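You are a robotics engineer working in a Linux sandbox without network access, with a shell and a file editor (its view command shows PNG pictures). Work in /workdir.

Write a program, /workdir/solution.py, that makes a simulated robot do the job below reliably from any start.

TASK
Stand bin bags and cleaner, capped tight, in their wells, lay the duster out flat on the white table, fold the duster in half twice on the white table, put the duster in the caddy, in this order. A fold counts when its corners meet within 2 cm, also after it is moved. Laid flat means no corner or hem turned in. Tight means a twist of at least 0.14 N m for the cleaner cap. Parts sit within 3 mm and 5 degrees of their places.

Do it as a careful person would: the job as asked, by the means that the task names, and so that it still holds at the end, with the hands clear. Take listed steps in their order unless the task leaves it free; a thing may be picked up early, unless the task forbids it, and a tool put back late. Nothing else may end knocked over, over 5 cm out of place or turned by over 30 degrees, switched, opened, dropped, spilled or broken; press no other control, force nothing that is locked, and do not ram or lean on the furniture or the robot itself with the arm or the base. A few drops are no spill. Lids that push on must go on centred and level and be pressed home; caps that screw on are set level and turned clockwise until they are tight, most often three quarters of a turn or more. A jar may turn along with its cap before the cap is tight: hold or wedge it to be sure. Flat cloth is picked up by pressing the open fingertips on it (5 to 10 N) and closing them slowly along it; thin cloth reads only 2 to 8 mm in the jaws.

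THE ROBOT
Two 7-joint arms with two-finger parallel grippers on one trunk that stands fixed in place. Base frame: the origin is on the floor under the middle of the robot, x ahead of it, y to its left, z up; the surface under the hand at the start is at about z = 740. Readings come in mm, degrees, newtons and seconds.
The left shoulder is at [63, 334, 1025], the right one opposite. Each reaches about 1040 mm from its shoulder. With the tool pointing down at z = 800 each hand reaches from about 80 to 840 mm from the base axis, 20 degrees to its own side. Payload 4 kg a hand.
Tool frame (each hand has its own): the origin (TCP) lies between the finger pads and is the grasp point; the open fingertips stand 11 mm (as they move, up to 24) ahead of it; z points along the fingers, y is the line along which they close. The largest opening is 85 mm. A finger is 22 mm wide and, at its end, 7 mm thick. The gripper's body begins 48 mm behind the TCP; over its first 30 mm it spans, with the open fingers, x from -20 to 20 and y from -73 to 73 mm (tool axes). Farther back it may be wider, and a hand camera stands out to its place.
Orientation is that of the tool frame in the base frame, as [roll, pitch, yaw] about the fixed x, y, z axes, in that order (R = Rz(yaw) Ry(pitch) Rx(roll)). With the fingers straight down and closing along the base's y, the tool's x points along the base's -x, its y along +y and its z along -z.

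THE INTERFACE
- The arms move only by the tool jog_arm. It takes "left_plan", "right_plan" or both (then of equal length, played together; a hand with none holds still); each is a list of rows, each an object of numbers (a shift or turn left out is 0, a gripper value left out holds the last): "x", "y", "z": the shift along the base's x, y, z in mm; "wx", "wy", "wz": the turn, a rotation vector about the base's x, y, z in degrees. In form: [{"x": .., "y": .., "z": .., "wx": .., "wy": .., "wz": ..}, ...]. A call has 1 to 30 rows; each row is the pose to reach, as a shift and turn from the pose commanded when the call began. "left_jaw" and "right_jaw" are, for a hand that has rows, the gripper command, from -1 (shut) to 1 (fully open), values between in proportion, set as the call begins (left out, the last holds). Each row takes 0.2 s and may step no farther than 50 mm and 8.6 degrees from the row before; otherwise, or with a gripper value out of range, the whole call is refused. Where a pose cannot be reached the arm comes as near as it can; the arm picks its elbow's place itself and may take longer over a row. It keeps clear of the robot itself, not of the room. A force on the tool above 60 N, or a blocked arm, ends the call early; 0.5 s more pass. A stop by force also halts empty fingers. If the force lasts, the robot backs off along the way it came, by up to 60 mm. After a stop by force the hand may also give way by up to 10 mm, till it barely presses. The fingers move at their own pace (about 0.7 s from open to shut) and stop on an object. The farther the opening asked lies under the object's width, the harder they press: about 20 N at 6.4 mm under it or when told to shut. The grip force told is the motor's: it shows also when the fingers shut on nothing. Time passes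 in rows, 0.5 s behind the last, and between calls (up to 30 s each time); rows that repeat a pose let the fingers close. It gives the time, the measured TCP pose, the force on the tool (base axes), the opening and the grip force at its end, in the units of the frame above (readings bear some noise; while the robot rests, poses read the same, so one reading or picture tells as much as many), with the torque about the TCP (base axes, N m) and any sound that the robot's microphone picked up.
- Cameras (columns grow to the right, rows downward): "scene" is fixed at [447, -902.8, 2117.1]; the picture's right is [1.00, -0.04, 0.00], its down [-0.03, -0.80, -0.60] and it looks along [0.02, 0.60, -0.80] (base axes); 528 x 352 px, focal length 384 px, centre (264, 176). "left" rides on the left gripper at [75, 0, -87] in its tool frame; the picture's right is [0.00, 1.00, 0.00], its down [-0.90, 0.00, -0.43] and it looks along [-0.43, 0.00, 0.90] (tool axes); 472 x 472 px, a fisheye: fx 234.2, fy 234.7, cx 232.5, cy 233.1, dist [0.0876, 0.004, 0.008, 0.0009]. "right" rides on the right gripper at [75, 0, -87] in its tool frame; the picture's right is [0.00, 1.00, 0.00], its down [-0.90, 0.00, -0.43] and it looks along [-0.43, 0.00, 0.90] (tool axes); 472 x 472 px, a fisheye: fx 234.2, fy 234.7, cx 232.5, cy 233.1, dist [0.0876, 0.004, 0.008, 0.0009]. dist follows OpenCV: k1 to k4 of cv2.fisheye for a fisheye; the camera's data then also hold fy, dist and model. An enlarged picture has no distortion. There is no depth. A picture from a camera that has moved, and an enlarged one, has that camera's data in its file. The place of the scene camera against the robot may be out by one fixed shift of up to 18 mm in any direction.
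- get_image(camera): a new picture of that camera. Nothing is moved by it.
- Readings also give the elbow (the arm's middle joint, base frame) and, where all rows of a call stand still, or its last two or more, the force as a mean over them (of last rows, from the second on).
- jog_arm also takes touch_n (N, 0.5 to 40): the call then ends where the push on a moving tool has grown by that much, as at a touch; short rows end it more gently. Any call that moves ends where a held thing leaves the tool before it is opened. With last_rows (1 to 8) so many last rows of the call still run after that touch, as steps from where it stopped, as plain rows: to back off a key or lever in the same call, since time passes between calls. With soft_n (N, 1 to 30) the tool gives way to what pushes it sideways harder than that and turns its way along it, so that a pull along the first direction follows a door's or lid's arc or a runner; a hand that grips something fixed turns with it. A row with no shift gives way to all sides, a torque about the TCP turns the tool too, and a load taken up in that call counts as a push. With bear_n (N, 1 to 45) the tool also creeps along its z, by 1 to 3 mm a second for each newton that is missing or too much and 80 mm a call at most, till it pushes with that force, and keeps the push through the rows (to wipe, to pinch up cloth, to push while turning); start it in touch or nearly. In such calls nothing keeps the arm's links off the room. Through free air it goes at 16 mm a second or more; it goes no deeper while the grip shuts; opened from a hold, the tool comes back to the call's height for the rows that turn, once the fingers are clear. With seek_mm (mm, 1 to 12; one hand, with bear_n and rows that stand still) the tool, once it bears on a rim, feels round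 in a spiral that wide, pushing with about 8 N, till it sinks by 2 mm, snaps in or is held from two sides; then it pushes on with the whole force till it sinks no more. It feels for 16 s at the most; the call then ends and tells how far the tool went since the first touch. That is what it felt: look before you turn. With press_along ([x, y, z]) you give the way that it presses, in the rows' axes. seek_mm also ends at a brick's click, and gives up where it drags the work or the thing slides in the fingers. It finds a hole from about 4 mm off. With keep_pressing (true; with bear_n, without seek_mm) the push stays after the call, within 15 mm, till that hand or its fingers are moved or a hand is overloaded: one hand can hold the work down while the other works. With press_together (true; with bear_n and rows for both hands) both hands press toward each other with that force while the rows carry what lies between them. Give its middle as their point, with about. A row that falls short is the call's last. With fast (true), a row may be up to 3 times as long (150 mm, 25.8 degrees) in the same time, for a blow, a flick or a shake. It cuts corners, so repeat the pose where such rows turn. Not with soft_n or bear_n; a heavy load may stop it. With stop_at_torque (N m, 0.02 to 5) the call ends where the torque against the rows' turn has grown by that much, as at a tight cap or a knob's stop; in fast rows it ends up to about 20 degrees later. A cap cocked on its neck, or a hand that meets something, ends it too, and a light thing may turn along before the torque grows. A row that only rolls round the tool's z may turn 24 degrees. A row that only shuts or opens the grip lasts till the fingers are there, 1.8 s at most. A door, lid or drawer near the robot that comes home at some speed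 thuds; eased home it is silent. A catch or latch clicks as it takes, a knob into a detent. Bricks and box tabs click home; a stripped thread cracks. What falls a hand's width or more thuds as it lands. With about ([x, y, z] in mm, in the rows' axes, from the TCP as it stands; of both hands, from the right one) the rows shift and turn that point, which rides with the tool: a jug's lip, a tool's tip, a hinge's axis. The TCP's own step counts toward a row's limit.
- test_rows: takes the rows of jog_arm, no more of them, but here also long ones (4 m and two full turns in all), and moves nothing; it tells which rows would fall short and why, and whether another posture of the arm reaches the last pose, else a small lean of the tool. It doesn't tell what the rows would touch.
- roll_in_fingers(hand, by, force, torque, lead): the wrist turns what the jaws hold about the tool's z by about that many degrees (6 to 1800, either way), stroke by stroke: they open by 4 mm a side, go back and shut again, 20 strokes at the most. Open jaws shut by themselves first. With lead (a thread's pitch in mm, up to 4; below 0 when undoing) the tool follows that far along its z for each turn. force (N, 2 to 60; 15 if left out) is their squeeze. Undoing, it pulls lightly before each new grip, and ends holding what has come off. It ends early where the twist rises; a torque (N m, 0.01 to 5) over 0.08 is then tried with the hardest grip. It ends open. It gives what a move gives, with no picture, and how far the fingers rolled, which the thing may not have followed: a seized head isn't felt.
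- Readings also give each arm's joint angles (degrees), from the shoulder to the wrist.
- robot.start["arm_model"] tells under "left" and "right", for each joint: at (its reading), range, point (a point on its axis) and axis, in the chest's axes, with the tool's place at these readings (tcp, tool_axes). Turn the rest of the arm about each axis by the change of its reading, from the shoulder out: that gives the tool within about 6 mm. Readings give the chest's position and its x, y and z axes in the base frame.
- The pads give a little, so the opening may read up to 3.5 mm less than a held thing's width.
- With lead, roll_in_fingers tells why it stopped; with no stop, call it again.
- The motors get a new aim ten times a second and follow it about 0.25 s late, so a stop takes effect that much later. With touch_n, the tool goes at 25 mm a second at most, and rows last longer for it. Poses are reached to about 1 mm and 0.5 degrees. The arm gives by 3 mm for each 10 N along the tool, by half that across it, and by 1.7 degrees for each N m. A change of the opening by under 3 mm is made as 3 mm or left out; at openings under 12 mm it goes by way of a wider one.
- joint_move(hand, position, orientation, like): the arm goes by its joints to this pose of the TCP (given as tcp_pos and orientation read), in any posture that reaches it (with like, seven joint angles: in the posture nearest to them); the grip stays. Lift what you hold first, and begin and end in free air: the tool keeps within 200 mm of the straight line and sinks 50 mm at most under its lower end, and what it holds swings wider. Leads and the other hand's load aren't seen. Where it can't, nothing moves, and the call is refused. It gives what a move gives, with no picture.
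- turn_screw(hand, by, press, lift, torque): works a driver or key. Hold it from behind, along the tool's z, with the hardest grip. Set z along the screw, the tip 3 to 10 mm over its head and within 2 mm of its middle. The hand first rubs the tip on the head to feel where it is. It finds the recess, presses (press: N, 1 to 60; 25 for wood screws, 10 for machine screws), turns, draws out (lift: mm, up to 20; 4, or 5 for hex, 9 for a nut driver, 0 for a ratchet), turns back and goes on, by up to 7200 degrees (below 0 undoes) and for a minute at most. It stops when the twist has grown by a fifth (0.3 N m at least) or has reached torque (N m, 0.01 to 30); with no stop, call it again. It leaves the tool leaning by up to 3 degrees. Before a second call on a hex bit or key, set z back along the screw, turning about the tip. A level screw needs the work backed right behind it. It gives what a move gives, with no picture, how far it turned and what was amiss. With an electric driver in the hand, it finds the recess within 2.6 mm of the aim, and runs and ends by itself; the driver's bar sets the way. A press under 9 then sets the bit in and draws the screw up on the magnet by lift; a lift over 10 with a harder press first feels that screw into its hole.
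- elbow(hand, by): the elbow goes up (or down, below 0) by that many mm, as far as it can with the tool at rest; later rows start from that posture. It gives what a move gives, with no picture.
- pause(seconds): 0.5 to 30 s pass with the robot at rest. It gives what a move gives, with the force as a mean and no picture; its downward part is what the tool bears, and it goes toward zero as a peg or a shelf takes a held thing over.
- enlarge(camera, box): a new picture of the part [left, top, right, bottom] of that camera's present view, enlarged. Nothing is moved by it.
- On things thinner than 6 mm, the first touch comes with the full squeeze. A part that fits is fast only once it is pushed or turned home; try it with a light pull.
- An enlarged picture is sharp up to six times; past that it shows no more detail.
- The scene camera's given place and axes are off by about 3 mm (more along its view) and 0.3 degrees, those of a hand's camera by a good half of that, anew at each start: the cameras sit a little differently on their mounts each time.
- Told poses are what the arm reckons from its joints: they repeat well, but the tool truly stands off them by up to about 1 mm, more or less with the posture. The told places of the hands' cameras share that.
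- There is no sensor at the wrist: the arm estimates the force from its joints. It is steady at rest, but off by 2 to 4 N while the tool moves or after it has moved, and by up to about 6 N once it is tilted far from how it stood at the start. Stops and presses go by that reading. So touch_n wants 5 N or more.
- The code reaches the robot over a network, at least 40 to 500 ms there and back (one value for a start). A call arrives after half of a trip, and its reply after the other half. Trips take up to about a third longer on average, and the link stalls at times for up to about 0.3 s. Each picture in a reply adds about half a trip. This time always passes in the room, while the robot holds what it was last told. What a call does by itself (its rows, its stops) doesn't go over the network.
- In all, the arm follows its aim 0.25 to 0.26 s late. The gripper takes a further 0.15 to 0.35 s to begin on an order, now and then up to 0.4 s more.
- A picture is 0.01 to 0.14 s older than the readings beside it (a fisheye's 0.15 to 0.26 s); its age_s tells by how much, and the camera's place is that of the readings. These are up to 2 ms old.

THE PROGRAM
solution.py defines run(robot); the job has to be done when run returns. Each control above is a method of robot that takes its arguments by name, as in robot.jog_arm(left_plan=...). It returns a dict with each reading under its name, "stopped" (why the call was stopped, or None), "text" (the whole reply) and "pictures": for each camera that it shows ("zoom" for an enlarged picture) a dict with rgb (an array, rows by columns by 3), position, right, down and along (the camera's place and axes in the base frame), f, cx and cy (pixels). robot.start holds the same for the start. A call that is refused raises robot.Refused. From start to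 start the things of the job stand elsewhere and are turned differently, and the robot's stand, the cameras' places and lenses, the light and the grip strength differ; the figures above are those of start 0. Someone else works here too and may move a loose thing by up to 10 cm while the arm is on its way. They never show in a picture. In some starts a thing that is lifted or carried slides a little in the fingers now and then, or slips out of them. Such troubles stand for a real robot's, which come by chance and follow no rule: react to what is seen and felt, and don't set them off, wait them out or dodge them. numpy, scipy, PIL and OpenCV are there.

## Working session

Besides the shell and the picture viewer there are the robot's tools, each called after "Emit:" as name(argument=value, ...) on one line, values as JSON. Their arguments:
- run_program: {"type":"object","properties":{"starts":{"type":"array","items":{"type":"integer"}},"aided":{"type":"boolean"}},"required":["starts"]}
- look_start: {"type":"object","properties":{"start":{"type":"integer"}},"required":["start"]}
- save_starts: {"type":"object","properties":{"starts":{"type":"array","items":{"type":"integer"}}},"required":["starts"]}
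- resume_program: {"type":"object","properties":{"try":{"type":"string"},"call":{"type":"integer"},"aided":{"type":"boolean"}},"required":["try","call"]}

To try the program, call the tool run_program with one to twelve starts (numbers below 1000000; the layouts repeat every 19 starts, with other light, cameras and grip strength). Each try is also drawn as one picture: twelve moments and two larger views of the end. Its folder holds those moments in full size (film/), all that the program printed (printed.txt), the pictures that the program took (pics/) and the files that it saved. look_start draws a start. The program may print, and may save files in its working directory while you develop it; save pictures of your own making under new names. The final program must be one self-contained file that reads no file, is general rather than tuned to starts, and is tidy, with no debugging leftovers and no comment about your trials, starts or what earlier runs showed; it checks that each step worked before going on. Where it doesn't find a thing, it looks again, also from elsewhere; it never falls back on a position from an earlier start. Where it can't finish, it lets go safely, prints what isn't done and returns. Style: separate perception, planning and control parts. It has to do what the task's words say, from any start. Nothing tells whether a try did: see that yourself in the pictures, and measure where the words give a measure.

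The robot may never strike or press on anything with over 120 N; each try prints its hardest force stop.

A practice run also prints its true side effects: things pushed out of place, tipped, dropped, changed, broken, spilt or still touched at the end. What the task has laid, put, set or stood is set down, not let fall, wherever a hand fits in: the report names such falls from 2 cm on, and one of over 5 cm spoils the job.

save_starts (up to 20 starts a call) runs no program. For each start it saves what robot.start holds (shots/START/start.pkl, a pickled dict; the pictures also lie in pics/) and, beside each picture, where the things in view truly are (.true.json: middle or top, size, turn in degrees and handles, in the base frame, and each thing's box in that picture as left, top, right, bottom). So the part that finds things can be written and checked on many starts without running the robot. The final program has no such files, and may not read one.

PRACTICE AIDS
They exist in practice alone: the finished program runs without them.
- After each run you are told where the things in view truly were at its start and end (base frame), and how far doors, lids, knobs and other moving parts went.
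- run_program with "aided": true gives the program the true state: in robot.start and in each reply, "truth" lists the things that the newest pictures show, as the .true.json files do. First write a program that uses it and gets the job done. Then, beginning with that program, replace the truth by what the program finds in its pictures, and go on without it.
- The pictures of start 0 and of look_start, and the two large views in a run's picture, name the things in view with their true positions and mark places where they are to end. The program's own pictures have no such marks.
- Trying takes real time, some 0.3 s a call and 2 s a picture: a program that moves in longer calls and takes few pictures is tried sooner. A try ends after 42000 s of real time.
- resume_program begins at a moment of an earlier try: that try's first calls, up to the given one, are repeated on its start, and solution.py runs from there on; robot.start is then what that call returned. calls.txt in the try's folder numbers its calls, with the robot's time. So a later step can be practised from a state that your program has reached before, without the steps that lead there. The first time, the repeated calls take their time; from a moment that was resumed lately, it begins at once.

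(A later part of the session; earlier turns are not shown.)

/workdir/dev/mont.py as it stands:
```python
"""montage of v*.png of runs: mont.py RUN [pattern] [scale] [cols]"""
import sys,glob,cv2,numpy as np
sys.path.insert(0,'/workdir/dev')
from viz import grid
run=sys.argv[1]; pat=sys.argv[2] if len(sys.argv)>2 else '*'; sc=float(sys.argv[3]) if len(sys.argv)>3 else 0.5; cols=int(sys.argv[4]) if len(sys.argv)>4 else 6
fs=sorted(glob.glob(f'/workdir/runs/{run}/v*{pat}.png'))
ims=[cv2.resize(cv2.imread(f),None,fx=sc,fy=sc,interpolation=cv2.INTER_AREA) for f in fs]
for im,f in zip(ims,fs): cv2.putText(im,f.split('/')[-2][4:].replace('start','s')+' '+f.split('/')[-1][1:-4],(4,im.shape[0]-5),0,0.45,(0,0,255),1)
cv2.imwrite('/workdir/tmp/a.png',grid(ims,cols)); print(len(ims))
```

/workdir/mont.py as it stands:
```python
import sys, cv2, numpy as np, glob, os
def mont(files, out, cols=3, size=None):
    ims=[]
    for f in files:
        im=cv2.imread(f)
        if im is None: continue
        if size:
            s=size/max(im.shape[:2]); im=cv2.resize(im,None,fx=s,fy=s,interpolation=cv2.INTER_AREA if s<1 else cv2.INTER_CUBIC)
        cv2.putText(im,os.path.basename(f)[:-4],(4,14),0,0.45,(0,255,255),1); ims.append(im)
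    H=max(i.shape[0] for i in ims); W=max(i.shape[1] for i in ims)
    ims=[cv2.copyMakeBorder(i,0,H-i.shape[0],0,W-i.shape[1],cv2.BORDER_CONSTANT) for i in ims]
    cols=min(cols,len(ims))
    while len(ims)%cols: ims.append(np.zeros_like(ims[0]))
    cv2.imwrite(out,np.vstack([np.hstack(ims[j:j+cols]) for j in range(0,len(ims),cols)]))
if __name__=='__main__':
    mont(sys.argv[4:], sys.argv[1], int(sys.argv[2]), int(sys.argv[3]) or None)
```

```bash
cd /workdir && grep -n -A12 "^\[740 \|^\[741 \|^\[742 " runs/091_start1123/log.txt | cut -c1-420 | head -40; echo; grep -n -B22 "does not lie in 2 even" runs/091_start1123/log.txt | cut -c1-330 | head -60
```

```text
1733-[1766 t=3216 r=5669] inspect FL [559. 666.] FR [572. 390.] skew 3.1 size [153. 287.] area 0.489 || left (12,8,z-22) right (-1,-12,z16) c4 [546. 655.] c1 [568. 399.]
1734-    c1767 t=3221.7 jog_arm left_jaw=0.65 |l n=19 p=[486.9,614.8,811.3] f=[-1.4,-3.1,0.0] tz=0.06 o=70.0 g=0.1 j=[-24,43,16,91,-14,49,-45] # [[568,399,743],[567,387,756],[558,663,718],[546,655,695]] open=0.49 top=756
1735-    c1768 t=3223.3 jog_arm  |l n=5 p=[486.5,613.2,768.0] f=[1.0,-1.3,0.5] tz=0.11 o=70.0 g=0.1 j=[-25,47,15,92,-16,43,-44] # [[568,399,743],[567,387,756],[558,665,720],[546,656,696]] open=0.49 top=756
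1736-    c1769 t=3224.8 jog_arm bear_n=5.5 press_along=[0, 0, -1] |l n=4 p=[486.5,613.5,763.6] f=[-0.7,-1.8,5.6] tz=0.1 o=70.0 g=0.5 j=[-25,48,15,92,-16,42,-43] # [[568,399,743],[567,387,756],[559,668,725],[547,663,701]] open=0.5 top=756
1737-    c1770 t=3226.2 jog_arm bear_n=5.5 press_along=[0, 0, -1] |l n=4 p=[486.5,613.5,763.6] f=[-0.7,-1.7,5.5] tz=0.1 o=70.0 g=0.3 j=[-25,48,15,92,-16,42,-43] # [[568,399,743],[567,387,756],[559,668,725],[547,663,701]] open=0.5 top=756
1738-    c1771 t=3228.0 jog_arm bear_n=5.5 press_along=[0, 0, -1] |l n=6 p=[486.6,619.2,763.1] f=[-0.1,-4.2,5.1] tz=0.04 o=70.5 g=1.8 j=[-26,48,14,93,-16,41,-42] # [[568,405,743],[567,393,756],[558,664,717],[543,649,688]] open=0.49 top=756
1739-    c1772 t=3229.7 jog_arm  |l n=5 p=[485.6,619.3,861.7] f=[-0.5,-2.4,-0.5] tz=-0.01 o=70.0 g=0.0 j=[-24,38,17,89,-13,54,-45] # [[568,406,743],[567,394,756],[557,659,711],[545,646,687]] open=0.49 top=756
1740-    c1773 t=3231.1 jog_arm left_jaw=1.0 |l n=3 p=[485.5,619.9,959.8] f=[-0.8,-4.2,-1.0] tz=0.02 o=84.8 g=0.1 j=[-23,32,19,80,-11,69,-47] # [[568,406,743],[567,394,756],[557,659,711],[545,644,687]] open=0.49 top=756
1741-    c1774 t=3235.7 joint_move hand=left |l n=0 p=[416.4,532.4,1061.0] f=[-1.5,-2.7,-0.6] tz=0.04 o=84.8 g=0.1 j=[-29,14,0,87,0,79,30] # [[568,406,743],[567,394,756],[557,659,711],[545,644,687]] open=0.49 top=756
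1742-    c1775 t=3236.6 jog_arm  |l n=1 p=[416.4,532.4,1060.8] f=[-1.5,-2.8,-0.6] tz=0.04 o=84.8 g=0.1 j=[-29,14,0,87,0,79,30] # [[568,406,743],[567,394,756],[557,659,711],[545,644,687]] open=0.49 top=756
1743-[1778 t=3237 r=5695] look area 0.48 runs [266, 146, 44, 38] corners 2
1744-[1778 t=3237 r=5695] inspect FL [559. 665.] FR [572. 397.] skew 2.9 size [152. 278.] area 0.475 || left (12,15,z-29) right (-1,-12,z16) c4 [545. 644.] c1 [568. 406.]
1745-    c1779 t=3241.8 jog_arm left_jaw=0.65 |l n=19 p=[486.3,617.0,811.6] f=[-0.2,-2.6,0.1] tz=0.02 o=70.0 g=0.0 j=[-24,43,16,91,-15,48,-44] # [[568,406,743],[567,394,756],[557,659,711],[545,644,687]] open=0.49 top=756
1746-    c1780 t=3243.4 jog_arm  |l n=5 p=[486.1,616.0,767.0] f=[0.4,-1.6,0.8] tz=0.13 o=70.0 g=0.0 j=[-25,47,15,93,-16,42,-43] # [[568,406,743],[567,394,756],[557,661,713],[544,646,687]] open=0.49 top=756
1747-    c1781 t=3244.9 jog_arm bear_n=5.5 press_along=[0, 0, -1] |l n=4 p=[486.2,616.2,763.6] f=[-0.3,-2.0,2.7] tz=0.02 o=70.0 g=0.7 j=[-25,48,15,93,-16,42,-43] # [[568,406,743],[567,394,756],[557,664,716],[542,647,687]] open=0.49 top=756
1748-    c1782 t=3246.3 jog_arm bear_n=5.5 press_along=[0, 0, -1] |l n=4 p=[486.7,616.2,762.8] f=[-1.2,-2.6,5.7] tz=0.03 o=70.5 g=1.2 j=[-25,48,15,93,-16,42,-43] # [[568,406,743],[567,394,756],[557,665,717],[542,648,687]] open=0.49 top=756
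1749-    c1783 t=3248.1 jog_arm bear_n=5.5 press_along=[0, 0, -1] |l n=6 p=[487.0,622.4,763.0] f=[-1.6,-2.0,4.3] tz=0.09 o=70.5 g=1.7 j=[-26,48,15,92,-16,42,-42] # [[569,412,743],[568,400,756],[559,669,716],[549,655,687]] open=0.48 top=756
1750-    c1784 t=3249.9 jog_arm  |l n=5 p=[485.8,623.0,860.5] f=[-1.6,-1.9,-0.8] tz=0.06 o=70.0 g=0.0 j=[-24,39,18,88,-14,55,-44] # [[569,413,743],[568,401,756],[557,662,706],[548,650,683]] open=0.47 top=756
1751-    c1785 t=3251.2 jog_arm left_jaw=1.0 |l n=3 p=[486.1,623.5,959.6] f=[-2.1,-1.8,0.1] tz=0.13 o=84.8 g=0.0 j=[-23,33,20,79,-11,70,-46] # [[569,413,743],[568,401,756],[557,662,706],[548,649,683]] open=0.47 top=756
1752-    c1786 t=3255.8 joint_move hand=left |l n=0 p=[416.1,536.0,1061.3] f=[-0.8,-2.2,-2.3] tz=0.06 o=84.8 g=0.0 j=[-30,14,1,87,0,79,30] # [[569,413,743],[568,401,756],[557,662,706],[548,649,683]] open=0.47 top=756
1753-    c1787 t=3256.7 jog_arm  |l n=1 p=[416.1,536.0,1060.9] f=[-0.9,-2.2,-2.5] tz=0.06 o=84.8 g=0.1 j=[-30,14,1,87,0,79,30] # [[569,413,743],[568,401,756],[557,662,706],[548,649,683]] open=0.47 top=756
1754-[1790 t=3257 r=5720] look area 0.47 runs [260, 148, 42] corners 2
1755:[1790 t=3257 r=5720] inspect RAISED the duster does not lie in 2 even layers
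1756:[1790 t=3257 r=5720] Trouble: the duster does not lie in 2 even layers.
```

```bash
cd /workdir && cat dev/devrig.py; grep -n -B8 "\] clamp (0" runs/091_start1120/log.txt | cut -c1-330
```

```text
"""development only: logging wrapper"""
import os,re,time,pickle,sys,traceback,json
sys.path.insert(0,'/workdir/dev')
from viz import *
class Spy:
    def __init__(s,robot):
        s._r=robot; s.start=robot.start; s.Refused=robot.Refused; s.n=0; s.t0=time.time(); s.truth=robot.start.get('truth',[]); s.f=open('log.txt','w'); s.t=robot.start.get('t',0)
        s.no=int(re.search(r'start(\d+)',os.getcwd()).group(1)); s.pics=[]
    def say(s,*a):
        print(f'[{s.n} t={s.t:.0f} r={time.time()-s.t0:.0f}]',*a,file=s.f,flush=True)
    def thing(s,name,key=None):
        L=[t for t in s.truth if t['name']==name and (key is None or key in t)]; return L[-1] if L else None
    def duster(s):
        d=s.thing('duster'); return (str([[int(a) for a in c] for c in d['own_corners']]).replace(' ','')+f" open={d['lies_open']} top={d['top_z']:.0f}") if d else ''
    def __getattr__(s,name):
        def call(**k):
            s.n+=1
            try: r=getattr(s._r,name)(**k)
            except s.Refused as e:
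                s.say('REFUSED',name,e); raise
            if r.get('truth'):
                new=r['truth']; names={t['name'] for t in new}; s.truth=[t for t in s.truth if t['name'] not in names]+new
            if 't' in r:
                s.t=r['t']; hs=[h for h in ('left','right') if h+'_plan' in k or k.get('hand')==h] or ['left','right']
                o=f"{name} "+' '.join(f'{a}={round(v,2) if isinstance(v,float) else v}' for a,v in k.items() if not a.endswith('_plan') and a not in('position','orientation','like'))
                for h in hs: o+=f" |{h[0]} n={len(k.get(h+'_plan',[]))} p={r[h+'_tcp_pos']} f={r[h+'_wrist_force']} tz={r[h+'_ft_torque'][2]} o={r[h+'_opening']} g={r[h+'_grip_force']} j={[round(a) for a in r[h+'_joint angles']]}".replace(', ',',')
                extra=[l for l in r['text'].split('\n') if not l.startswith(('left_','right_','t:','chest','left joints','right joints'))]
                if extra: o+=' !! '+' | '.join(extra)
                print(f'    c{s.n} t={s.t:.1f}',o,'#',s.duster(),file=s.f,flush=True)
            for c,p in r.get('pictures',{}).items():
                s.pics.append((s.n,k.get('camera'),[float(a) for a in p['position']],float(p['f']),float(p['cx']),s.truth))
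            return r
        return call
    def keep(s,name,obj):
        pickle.dump(dict(obj=obj,truth=s.truth,call=s.n),open(f'k{s.n:03d}_{name}.pkl','wb'))
    def show(s,name,im): cv2.imwrite(f'v{s.n:03d}_{name}.png',im)
363-[399 t=683 r=989] look area 0.52 runs [306, 148, 148] corners 5
364-[399 t=683 r=989] inspect FL [565. 667.] FR [574. 368.] skew 1.0 size [155. 304.] area 0.520 || left (3,-9,z6) right (3,-11,z10) c4 [561. 675.] c1 [567. 379.]
365-    c400 t=686.9 jog_arm left_jaw=0.41 |l n=13 p=[474.5,708.8,751.2] f=[0.2,-0.2,1.8] tz=-0.1 o=60.5 g=0.0 j=[-70,82,-10,47,-39,92,62] # [[570,368,750],[564,666,746],[561,675,734],[567,379,743]] open=0.51 top=754
366-    c401 t=690.2 jog_arm touch_n=10 |l n=7 p=[508.8,656.4,751.3] f=[-0.9,1.3,1.6] tz=-0.09 o=60.5 g=0.1 j=[-67,78,-12,58,-41,83,64] # [[570,368,750],[564,666,746],[561,675,734],[567,379,743]] open=0.51 top=754
367-    c402 t=691.5 jog_arm left_jaw=-0.22 |l n=3 p=[502.8,664.9,755.3] f=[1.8,-0.3,1.5] tz=-0.21 o=33.1 g=0.1 j=[-67,78,-12,57,-40,84,64] # [[570,368,750],[563,664,751],[560,674,744],[567,379,743]] open=0.5 top=762
368-    c403 t=692.9 jog_arm left_jaw=-1.0 |l n=4 p=[501.2,666.6,757.1] f=[1.3,-0.8,3.3] tz=-0.28 o=15.7 g=31.2 j=[-68,78,-12,56,-40,85,63] # [[571,372,750],[561,667,756],[554,679,745],[568,382,743]] open=0.51 top=770
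369-    c404 t=694.3 jog_arm left_jaw=-0.22 |l n=2 p=[501.9,667.6,755.9] f=[1.3,-0.8,1.4] tz=-0.2 o=32.8 g=0.0 j=[-68,78,-12,56,-40,85,63] # [[571,372,750],[562,668,751],[557,677,737],[568,383,743]] open=0.51 top=761
370-    c405 t=695.3 jog_arm  |l n=2 p=[474.2,707.2,751.4] f=[0.6,-1.3,3.2] tz=0.0 o=32.8 g=0.1 j=[-70,82,-10,47,-39,92,62] # [[571,372,750],[564,669,745],[560,673,723],[568,383,743]] open=0.51 top=754
371:[405 t=695 r=1006] clamp (0, 'left (4,-4,z5) right (3,-11,z10) c4 [560. 673.] c1 [568. 383.]')
```

```bash
cd /workdir && grep -n -B4 -m2 "did not get over" runs/091_start1123/log.txt | cut -c1-700; grep -h -B1 "\] clamp ([1-9]" runs/091_*/log.txt | grep -o " o=[0-9.]* g=[0-9.]*" | tr '\n' ';'; ls runs/091_start1123/v7* 
```

```text
709-    c738 t=1344.4 joint_move hand=right |r n=0 p=[381.1,75.2,1056.6] f=[0.1,2.9,0.8] tz=-0.02 o=85.2 g=0.0 j=[62,29,18,66,-9,86,-45] # [[629,138,743],[489,149,743],[376,-35,743],[590,-42,743]] open=0.67 top=778
710-    c739 t=1345.2 jog_arm  |r n=1 p=[381.1,75.2,1056.7] f=[0.2,2.9,0.8] tz=-0.02 o=85.2 g=0.1 j=[62,29,18,66,-9,86,-45] # [[629,138,743],[489,149,743],[376,-35,743],[590,-42,743]] open=0.67 top=778
711-[744 t=1345 r=2263] look area 0.70 runs [254, 198, 142, 58, 32] corners 5
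712-    c745 t=1349.9 jog_arm left_jaw=0.22 right_jaw=0.22 |l n=18 p=[361.7,-4.2,962.2] f=[-0.4,-2.6,0.6] tz=0.05 o=52.5 g=0.0 j=[27,27,-31,92,15,66,-62] |r n=18 p=[569.1,-21.1,960.4] f=[-1.6,-1.2,0.7] tz=0.09 o=52.5 g=0.1 j=[40,44,19,59,-13,80,-30] !! left hand out of reach, approached as far as the arm can: row 13 (row 13: the arm would meet the other arm; short by 16.0 mm and 1.0 degrees) # [[629,138,743],[489,149,743],[376,-35,743],[590,-42,743]] open=0.67 top=778
713:[745 t=1350 r=2265] _spread RAISED the hands did not get over the duster
714:[745 t=1350 r=2265] Trouble: the hands did not get over the duster.
 o=5.3 g=32.3; o=9.2 g=31.7; o=6.4 g=12.0; o=5.3 g=31.4; o=5.3 g=32.5; o=9.2 g=31.7; o=5.6 g=31.0; o=5.9 g=31.1; o=5.6 g=30.7; o=5.2 g=31.2; o=9.2 g=30.9; o=5.6 g=34.0; o=9.2 g=33.7; o=5.1 g=39.4; o=9.3 g=39.6; o=5.2 g=28.8; o=9.5 g=28.5; o=5.2 g=29.0; o=10.0 g=27.1; o=5.5 g=28.9; o=9.5 g=29.1; o=4.7 g=41.4; o=5.1 g=41.9; o=5.1 g=41.9; o=5.1 g=42.3; o=9.0 g=42.5; o=5.8 g=29.5; o=9.7 g=29.8; o=5.5 g=26.1; o=7.1 g=25.4; o=5.5 g=25.8; o=5.5 g=25.7; o=5.6 g=23.8; o=5.9 g=23.6; o=10.1 g=23.9; o=5.3 g=34.6; o=5.5 g=34.8; o=5.5 g=35.0; o=5.3 g=34.3; o=5.1 g=34.3; o=5.1 g=35.1; o=9.1 g=26.1; o=5.2 g=34.8; o=5.2 g=34.7; o=6.8 g=34.6; o=5.2 g=34.7; o=9.2 g=35.0;runs/091_start1123/v716_look.png
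runs/091_start1123/v744_look.png
runs/091_start1123/v757_look.png
runs/091_start1123/v770_look.png
runs/091_start1123/v783_look.png
runs/091_start1123/v796_look.png
```

```bash
cd /workdir && cat > dev/flips2.py <<'E'
import sys,glob,re,json,numpy as np,math
def order(C):
    m=C[:,:2].mean(0); a=[math.degrees(math.atan2(*(c[:2]-m)[::-1])) for c in C]
    return [int(np.argmin([abs((x-t+180)%360-180) for x in a])) for t in (135,-135,-45,45)]
YS=[90,-60,40,40,40,-60,40,-60,40,-60,-60,-10,90,-60,-10,40,-10,40,40]
R=[]
for b in sys.argv[1:]:
  for d in sorted(glob.glob(f'/workdir/runs/{b}_*')):
    no=int(d.split('start')[1]); edge=YS[no%19]+600
    L=open(d+'/log.txt').read().split('\n'); C=None; hist=[]; insp=[]
    for i,l in enumerate(L):
        m=re.search(r'# (\[\[.*?\]\])',l)
        if m: C=np.array(json.loads(m.group(1)),float); hist.append((i,C,l))
        if 'FLAT' in l: o=order(C); ids=[o[1],o[2],o[3],o[0]]; insp=[]
        if '] inspect FL' in l: insp.append(([float(a) for a in re.findall(r'-?\d+\.\d*',l.split('inspect')[1])[:4]],C[ids]))
        if re.search(r"\] clamp \([1-9][\d.]+, 'left",l):
            pre=hist[-5][1][ids]; cl=hist[-1][1][ids]
            nx=[np.array(json.loads(re.search(r'# (\[\[.*?\]\])',k).group(1)),float)[ids] for k in L[i:i+10] if '# [[' in k]
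            if len(nx)<4: continue
            E=nx[3]; over=(E[0,1]+E[1,1]-E[2,1]-E[3,1])/2
            (f0,C0),(f1,C1)=insp[0],insp[-1]
            e0=f0[3]-C0[:2,1].min(); e0l=f0[1]-C0[2:,1].max(); e1=f1[3]-C1[:2,1].min()
            len0,len1=f0[1]-f0[3],f1[1]-f1[3]; dc1=cl[0,1]-pre[0,1]; s=pre[0,1]-pre[1,1]
            print(no,f'looks {len(insp)} rightcam FR{e0:+.0f} FL{e0l:+.0f} leftcam FR{e1:+.0f} len {len0:.0f} {len1-len0:+.0f} arc {pre[0,1]+292-edge:.0f} s {s:.0f} dc1 {dc1:.0f} z4 {pre[3,2]-740:.0f} {cl[3,2]-740:.0f} z3 {cl[2,2]-740:.0f} over {over:+.1f}')
            if cl[3,2]>736: R.append((over,e1,len1-len0,dc1,s,pre[0,1]+292-edge,cl[2,2]-740))
R=np.array(R); print('mean',R.mean(0).round(1),'std',R.std(0).round(1))
for cols in ((1,),(1,2),(1,3),(1,4),(1,2,4),(1,2,3,4),(1,4,5),(1,2,3,4,5,6)):
    A=np.c_[R[:,cols],np.ones(len(R))]; k=np.linalg.lstsq(A,R[:,0],rcond=None)[0]; print(cols,k.round(2),(R[:,0]-A@k).std().round(2))
E
python3 dev/flips2.py 088 091
```

```text
49 looks 2 rightcam FR-1 FL+0 leftcam FR-2 len 303 -3 arc 26 s 9 dc1 4 z4 5 14 z3 15 over +5.0
57 looks 2 rightcam FR-1 FL-4 leftcam FR-1 len 300 +0 arc 29 s 6 dc1 3 z4 -14 4 z3 35 over +1.0
57 looks 2 rightcam FR-5 FL-1 leftcam FR-5 len 301 -1 arc 28 s 2 dc1 4 z4 -16 -15 z3 25 over +3.5
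57 looks 2 rightcam FR-3 FL-3 leftcam FR-3 len 300 -3 arc 28 s 3 dc1 4 z4 -9 10 z3 15 over +0.5
58 looks 2 rightcam FR-1 FL-1 leftcam FR-3 len 302 -2 arc 25 s 6 dc1 4 z4 -4 12 z3 25 over +9.0
58 looks 2 rightcam FR-2 FL-3 leftcam FR-3 len 303 -2 arc 26 s 7 dc1 3 z4 -8 4 z3 8 over +0.0
58 looks 3 rightcam FR-2 FL-2 leftcam FR-4 len 305 -8 arc 31 s 8 dc1 0 z4 -10 5 z3 19 over +7.5
59 looks 2 rightcam FR-1 FL+2 leftcam FR-1 len 305 -4 arc 29 s 9 dc1 3 z4 5 14 z3 12 over +3.5
60 looks 2 rightcam FR+0 FL-1 leftcam FR-2 len 302 -2 arc 28 s 8 dc1 3 z4 1 11 z3 12 over +3.0
61 looks 2 rightcam FR-1 FL-3 leftcam FR-2 len 304 -3 arc 30 s 9 dc1 2 z4 -2 17 z3 13 over +1.0
62 looks 2 rightcam FR+0 FL-1 leftcam FR-1 len 301 -3 arc 23 s 5 dc1 4 z4 -7 4 z3 9 over +1.0
63 looks 2 rightcam FR+1 FL+1 leftcam FR-1 len 302 -1 arc 29 s 9 dc1 1 z4 -8 4 z3 14 over -2.0
64 looks 2 rightcam FR-2 FL-4 leftcam FR+1 len 299 -2 arc 28 s 3 dc1 2 z4 -13 0 z3 5 over -1.5
64 looks 4 rightcam FR-2 FL-3 leftcam FR+1 len 307 -8 arc 36 s 11 dc1 8 z4 -19 -9 z3 20 over +14.5
64 looks 3 rightcam FR-1 FL-4 leftcam FR+1 len 303 -6 arc 33 s 10 dc1 8 z4 -11 -24 z3 3 over +12.0
66 looks 2 rightcam FR+3 FL-1 leftcam FR+0 len 302 +1 arc 24 s 11 dc1 4 z4 4 8 z3 13 over +4.0
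67 looks 2 rightcam FR-1 FL-2 leftcam FR+1 len 305 -4 arc 31 s 10 dc1 0 z4 -4 5 z3 7 over -3.0
67 looks 2 rightcam FR-1 FL+1 leftcam FR+0 len 301 -2 arc 29 s 5 dc1 2 z4 -10 6 z3 15 over +0.0
67 looks 2 rightcam FR-2 FL+1 leftcam FR-1 len 302 -2 arc 28 s 3 dc1 1 z4 -8 5 z3 17 over -6.0
69 looks 2 rightcam FR-3 FL+1 leftcam FR-4 len 304 +1 arc 25 s 5 dc1 7 z4 10 15 z3 29 over +7.0
69 looks 2 rightcam FR-2 FL-2 leftcam FR-3 len 304 -3 arc 27 s 8 dc1 4 z4 -12 3 z3 17 over +6.5
69 looks 2 rightcam FR-3 FL-1 leftcam FR-3 len 300 -4 arc 24 s -1 dc1 2 z4 -10 5 z3 21 over -3.0
1119 looks 2 rightcam FR-2 FL-2 leftcam FR-3 len 303 -2 arc 27 s 6 dc1 4 z4 -9 9 z3 21 over +9.5
1119 looks 2 rightcam FR+1 FL-1 leftcam FR-1 len 307 -2 arc 24 s 11 dc1 3 z4 -9 0 z3 12 over +5.5
1119 looks 2 rightcam FR-3 FL-1 leftcam FR-5 len 300 +0 arc 25 s -3 dc1 3 z4 -8 6 z3 27 over +6.5
1119 looks 2 rightcam FR+0 FL-2 leftcam FR-2 len 306 -3 arc 30 s 14 dc1 2 z4 -3 17 z3 15 over +4.0
1120 looks 3 rightcam FR+1 FL-4 leftcam FR-1 len 303 -6 arc 35 s 11 dc1 5 z4 -17 -24 z3 17 over +17.0
1120 looks 2 rightcam FR-3 FL-2 leftcam FR-3 len 301 -4 arc 30 s 5 dc1 7 z4 -19 -16 z3 36 over +18.5
1120 looks 2 rightcam FR-2 FL-3 leftcam FR-3 len 301 -4 arc 31 s 6 dc1 3 z4 -18 -23 z3 26 over +15.5
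1120 looks 2 rightcam FR-1 FL-3 leftcam FR-2 len 300 -2 arc 30 s 5 dc1 3 z4 0 19 z3 15 over +0.0
1121 looks 2 rightcam FR+1 FL-3 leftcam FR+1 len 304 -4 arc 29 s 12 dc1 0 z4 -5 17 z3 14 over +0.0
1122 looks 2 rightcam FR+0 FL-1 leftcam FR+2 len 299 +0 arc 28 s 3 dc1 3 z4 -12 4 z3 16 over -5.0
1123 looks 2 rightcam FR-1 FL-1 leftcam FR+2 len 304 -5 arc 28 s 8 dc1 0 z4 -1 14 z3 31 over -3.5
1123 looks 2 rightcam FR+0 FL-1 leftcam FR+2 len 301 -5 arc 29 s 5 dc1 1 z4 -19 -2 z3 8 over -5.0
1123 looks 2 rightcam FR+0 FL-2 leftcam FR+2 len 302 -3 arc 28 s 8 dc1 1 z4 -8 5 z3 12 over -4.0
1124 looks 2 rightcam FR-1 FL-1 leftcam FR-3 len 301 +0 arc 24 s 7 dc1 5 z4 -8 4 z3 26 over +1.5
1124 looks 2 rightcam FR+0 FL-4 leftcam FR-1 len 304 -1 arc 26 s 13 dc1 4 z4 1 9 z3 12 over +9.5
1124 looks 2 rightcam FR-2 FL-2 leftcam FR-5 len 302 -2 arc 22 s 4 dc1 6 z4 -8 3 z3 7 over +2.5
1124 looks 2 rightcam FR+0 FL-1 leftcam FR-2 len 302 -1 arc 23 s 8 dc1 4 z4 3 11 z3 14 over +6.0
1125 looks 2 rightcam FR+0 FL-2 leftcam FR+1 len 302 -6 arc 29 s 7 dc1 0 z4 -12 2 z3 14 over +3.0
1127 looks 2 rightcam FR-3 FL-2 leftcam FR-4 len 303 -4 arc 28 s 4 dc1 3 z4 -14 -1 z3 11 over +0.0
1127 looks 3 rightcam FR-1 FL-4 leftcam FR-2 len 305 -11 arc 37 s 10 dc1 3 z4 -18 -25 z3 12 over +22.0
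1127 looks 2 rightcam FR-1 FL-3 leftcam FR-1 len 303 -3 arc 29 s 8 dc1 3 z4 -12 5 z3 6 over -1.0
1127 looks 2 rightcam FR-2 FL-3 leftcam FR-3 len 301 -2 arc 28 s 4 dc1 4 z4 -14 5 z3 9 over +3.5
1129 looks 2 rightcam FR-2 FL+2 leftcam FR-1 len 298 -3 arc 27 s -1 dc1 3 z4 -12 5 z3 22 over -2.0
1129 looks 2 rightcam FR+2 FL-2 leftcam FR+0 len 306 -2 arc 29 s 14 dc1 1 z4 0 11 z3 12 over +0.5
1130 looks 2 rightcam FR-3 FL+0 leftcam FR-4 len 303 -3 arc 27 s 3 dc1 2 z4 1 7 z3 6 over -2.0
1130 looks 2 rightcam FR+1 FL+2 leftcam FR+0 len 301 -1 arc 29 s 7 dc1 3 z4 -14 -20 z3 39 over +2.0
1130 looks 2 rightcam FR-1 FL-2 leftcam FR-1 len 303 -3 arc 30 s 8 dc1 5 z4 -10 8 z3 24 over +12.5
1130 looks 2 rightcam FR+1 FL+0 leftcam FR+0 len 298 +0 arc 24 s 0 dc1 1 z4 -4 11 z3 27 over -4.0
1135 looks 2 rightcam FR+0 FL-2 leftcam FR+0 len 300 -3 arc 30 s 5 dc1 5 z4 -10 1 z3 16 over +0.5
1135 looks 2 rightcam FR+0 FL+1 leftcam FR+2 len 304 -1 arc 28 s 8 dc1 4 z4 8 15 z3 11 over +0.0
1137 looks 2 rightcam FR-3 FL-1 leftcam FR-2 len 300 -2 arc 29 s 4 dc1 4 z4 -13 9 z3 32 over +8.0
1137 looks 2 rightcam FR-2 FL-1 leftcam FR-2 len 301 -3 arc 27 s 4 dc1 3 z4 -10 1 z3 8 over -1.5
1137 looks 2 rightcam FR-2 FL-2 leftcam FR-1 len 305 -6 arc 28 s 9 dc1 9 z4 -12 -9 z3 12 over +17.5
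1137 looks 2 rightcam FR-1 FL+0 leftcam FR+0 len 301 -4 arc 28 s 6 dc1 1 z4 -5 5 z3 17 over -3.0
mean [ 1.6 -1.3 -2.4  2.8  6.3 27.4 15.9] std [4.4 1.9 1.7 1.6 3.7 2.3 7.4]
(1,) [-1.1   0.15] 3.85
(1, 2) [-1.09  0.16  0.56] 3.84
(1, 3) [-0.67  1.06 -2.21] 3.54
(1, 4) [-1.38  0.53 -3.55] 3.37
(1, 2, 4) [-1.36  0.25  0.54 -2.97] 3.35
(1, 2, 3, 4) [-0.87 -0.36  1.3   0.51 -7.28] 2.97
(1, 4, 5) [-1.34  0.54 -0.12 -0.21] 3.36
(1, 2, 3, 4, 5, 6) [ -0.81  -0.57   1.35   0.6   -0.     0.2  -11.61] 2.61
```

```bash
cd /workdir && python3 - <<'E'
import glob,re,numpy as np
YS=[90,-60,40,40,40,-60,40,-60,40,-60,-60,-10,90,-60,-10,40,-10,40,40]
for d in sorted(glob.glob('runs/08[5-8]_*')+glob.glob('runs/09*')):
    try: t=open(d+'/log.txt').read()
    except: continue
    m=re.search(r'RIGID(.*)',t)
    if not m: continue
    no=int(d.split('start')[1]); n=[float(a) for a in re.findall(r'-?\d+\.\d*',m.group(1))[:4]]
    mc=re.search(r"match_cameras \{'left': array\(\[(.*?)\]",t)
    print(no, 'near',n[0],(n[0]+25)%50-25,'left',YS[no%19]+600,n[3]-YS[no%19]-600, mc.group(1).split(',')[-1] if mc else '', end=' | ')
E
```

```text
38 near 352.0 2.0 left 690 0.0  | 40 near 248.0 -2.0 left 640 2.0  | 41 near 196.0 -4.0 left 640 2.0  | 45 near 250.0 0.0 left 540 -2.0  | 46 near 198.0 -2.0 left 640 -2.0  | 47 near 298.0 -2.0 left 540 2.0  | 48 near 200.0 0.0 left 540 -2.0  | 50 near 300.0 0.0 left 690 2.0  | 53 near 402.0 2.0 left 640 2.0  | 55 near 250.0 0.0 left 640 2.0  | 56 near 298.0 -2.0 left 640 2.0  | 49 near 350.0 0.0 left 590 -2.0  | 57 near 352.0 2.0 left 690 0.0  | 58 near 246.0 -4.0 left 540 -2.0  | 59 near 250.0 0.0 left 640 2.0  | 60 near 196.0 -4.0 left 640 0.0  | 61 near 400.0 0.0 left 640 2.0  | 62 near 352.0 2.0 left 540 -2.0  | 63 near 400.0 0.0 left 640 0.0  | 64 near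 250.0 0.0 left 540 2.0  | 66 near 302.0 2.0 left 540 -2.0  | 67 near 198.0 -2.0 left 540 4.0  | 69 near 300.0 0.0 left 690 0.0  | 1001 near 300.0 0.0 left 540 2.0  | 1002 near 350.0 0.0 left 590 0.0  | 1003 near 402.0 2.0 left 640 -2.0  | 1004 near 400.0 0.0 left 590 -2.0  | 1005 near 248.0 -2.0 left 640 2.0  | 1006 near 300.0 0.0 left 640 4.0  | 1007 near 352.0 2.0 left 690 -2.0  | 1008 near 246.0 -4.0 left 540 -2.0  | 1009 near 250.0 0.0 left 640 2.0  | 1010 near 200.0 0.0 left 640 2.0  | 1011 near 402.0 2.0 left 640 6.0  | 106 near 352.0 2.0 left 590 2.0  | 1119 near 252.0 2.0 left 640 0.0  0.5496257 | 1120 near 300.0 0.0 left 640 2.0  -1.90391044 | 1121 near 352.0 2.0 left 690 0.0  0.95678854 | 1122 near 252.0 2.0 left 540 2.0  1.95784916 | 1123 near 252.0 2.0 left 640 2.0  3.14566916 | 1124 near 198.0 -2.0 left 640 -4.0  1.51048126 | 1125 near 400.0 0.0 left 640 2.0  -2.80602743 | 1127 near 400.0 0.0 left 640 2.0  1.21124111 | 1129 near 198.0 -2.0 left 640 2.0  -0.58207807 | 1130 near 300.0 0.0 left 540 2.0  0.74089158 | 1135 near 350.0 0.0 left 590 2.0  2.68365318 | 1137 near 400.0 0.0 left 590 0.0  1.44366781 | 
```

```bash
cd /workdir && python3 - <<'E'
import glob,json,re
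from mont import mont
F=[]
for s in (1119,1121,1122,1124,1125,1129,1135,1137):
    L=[f for f in sorted(glob.glob(f'runs/091_start{s}/pics/*_left.json'),key=lambda f:int(re.search(r'(\d+)_left',f).group(1)))]
    F.append(L[-2][:-5]+'.png')
mont(F,'tmp/a.png',4,400)
E
```

```text
(no output)
```

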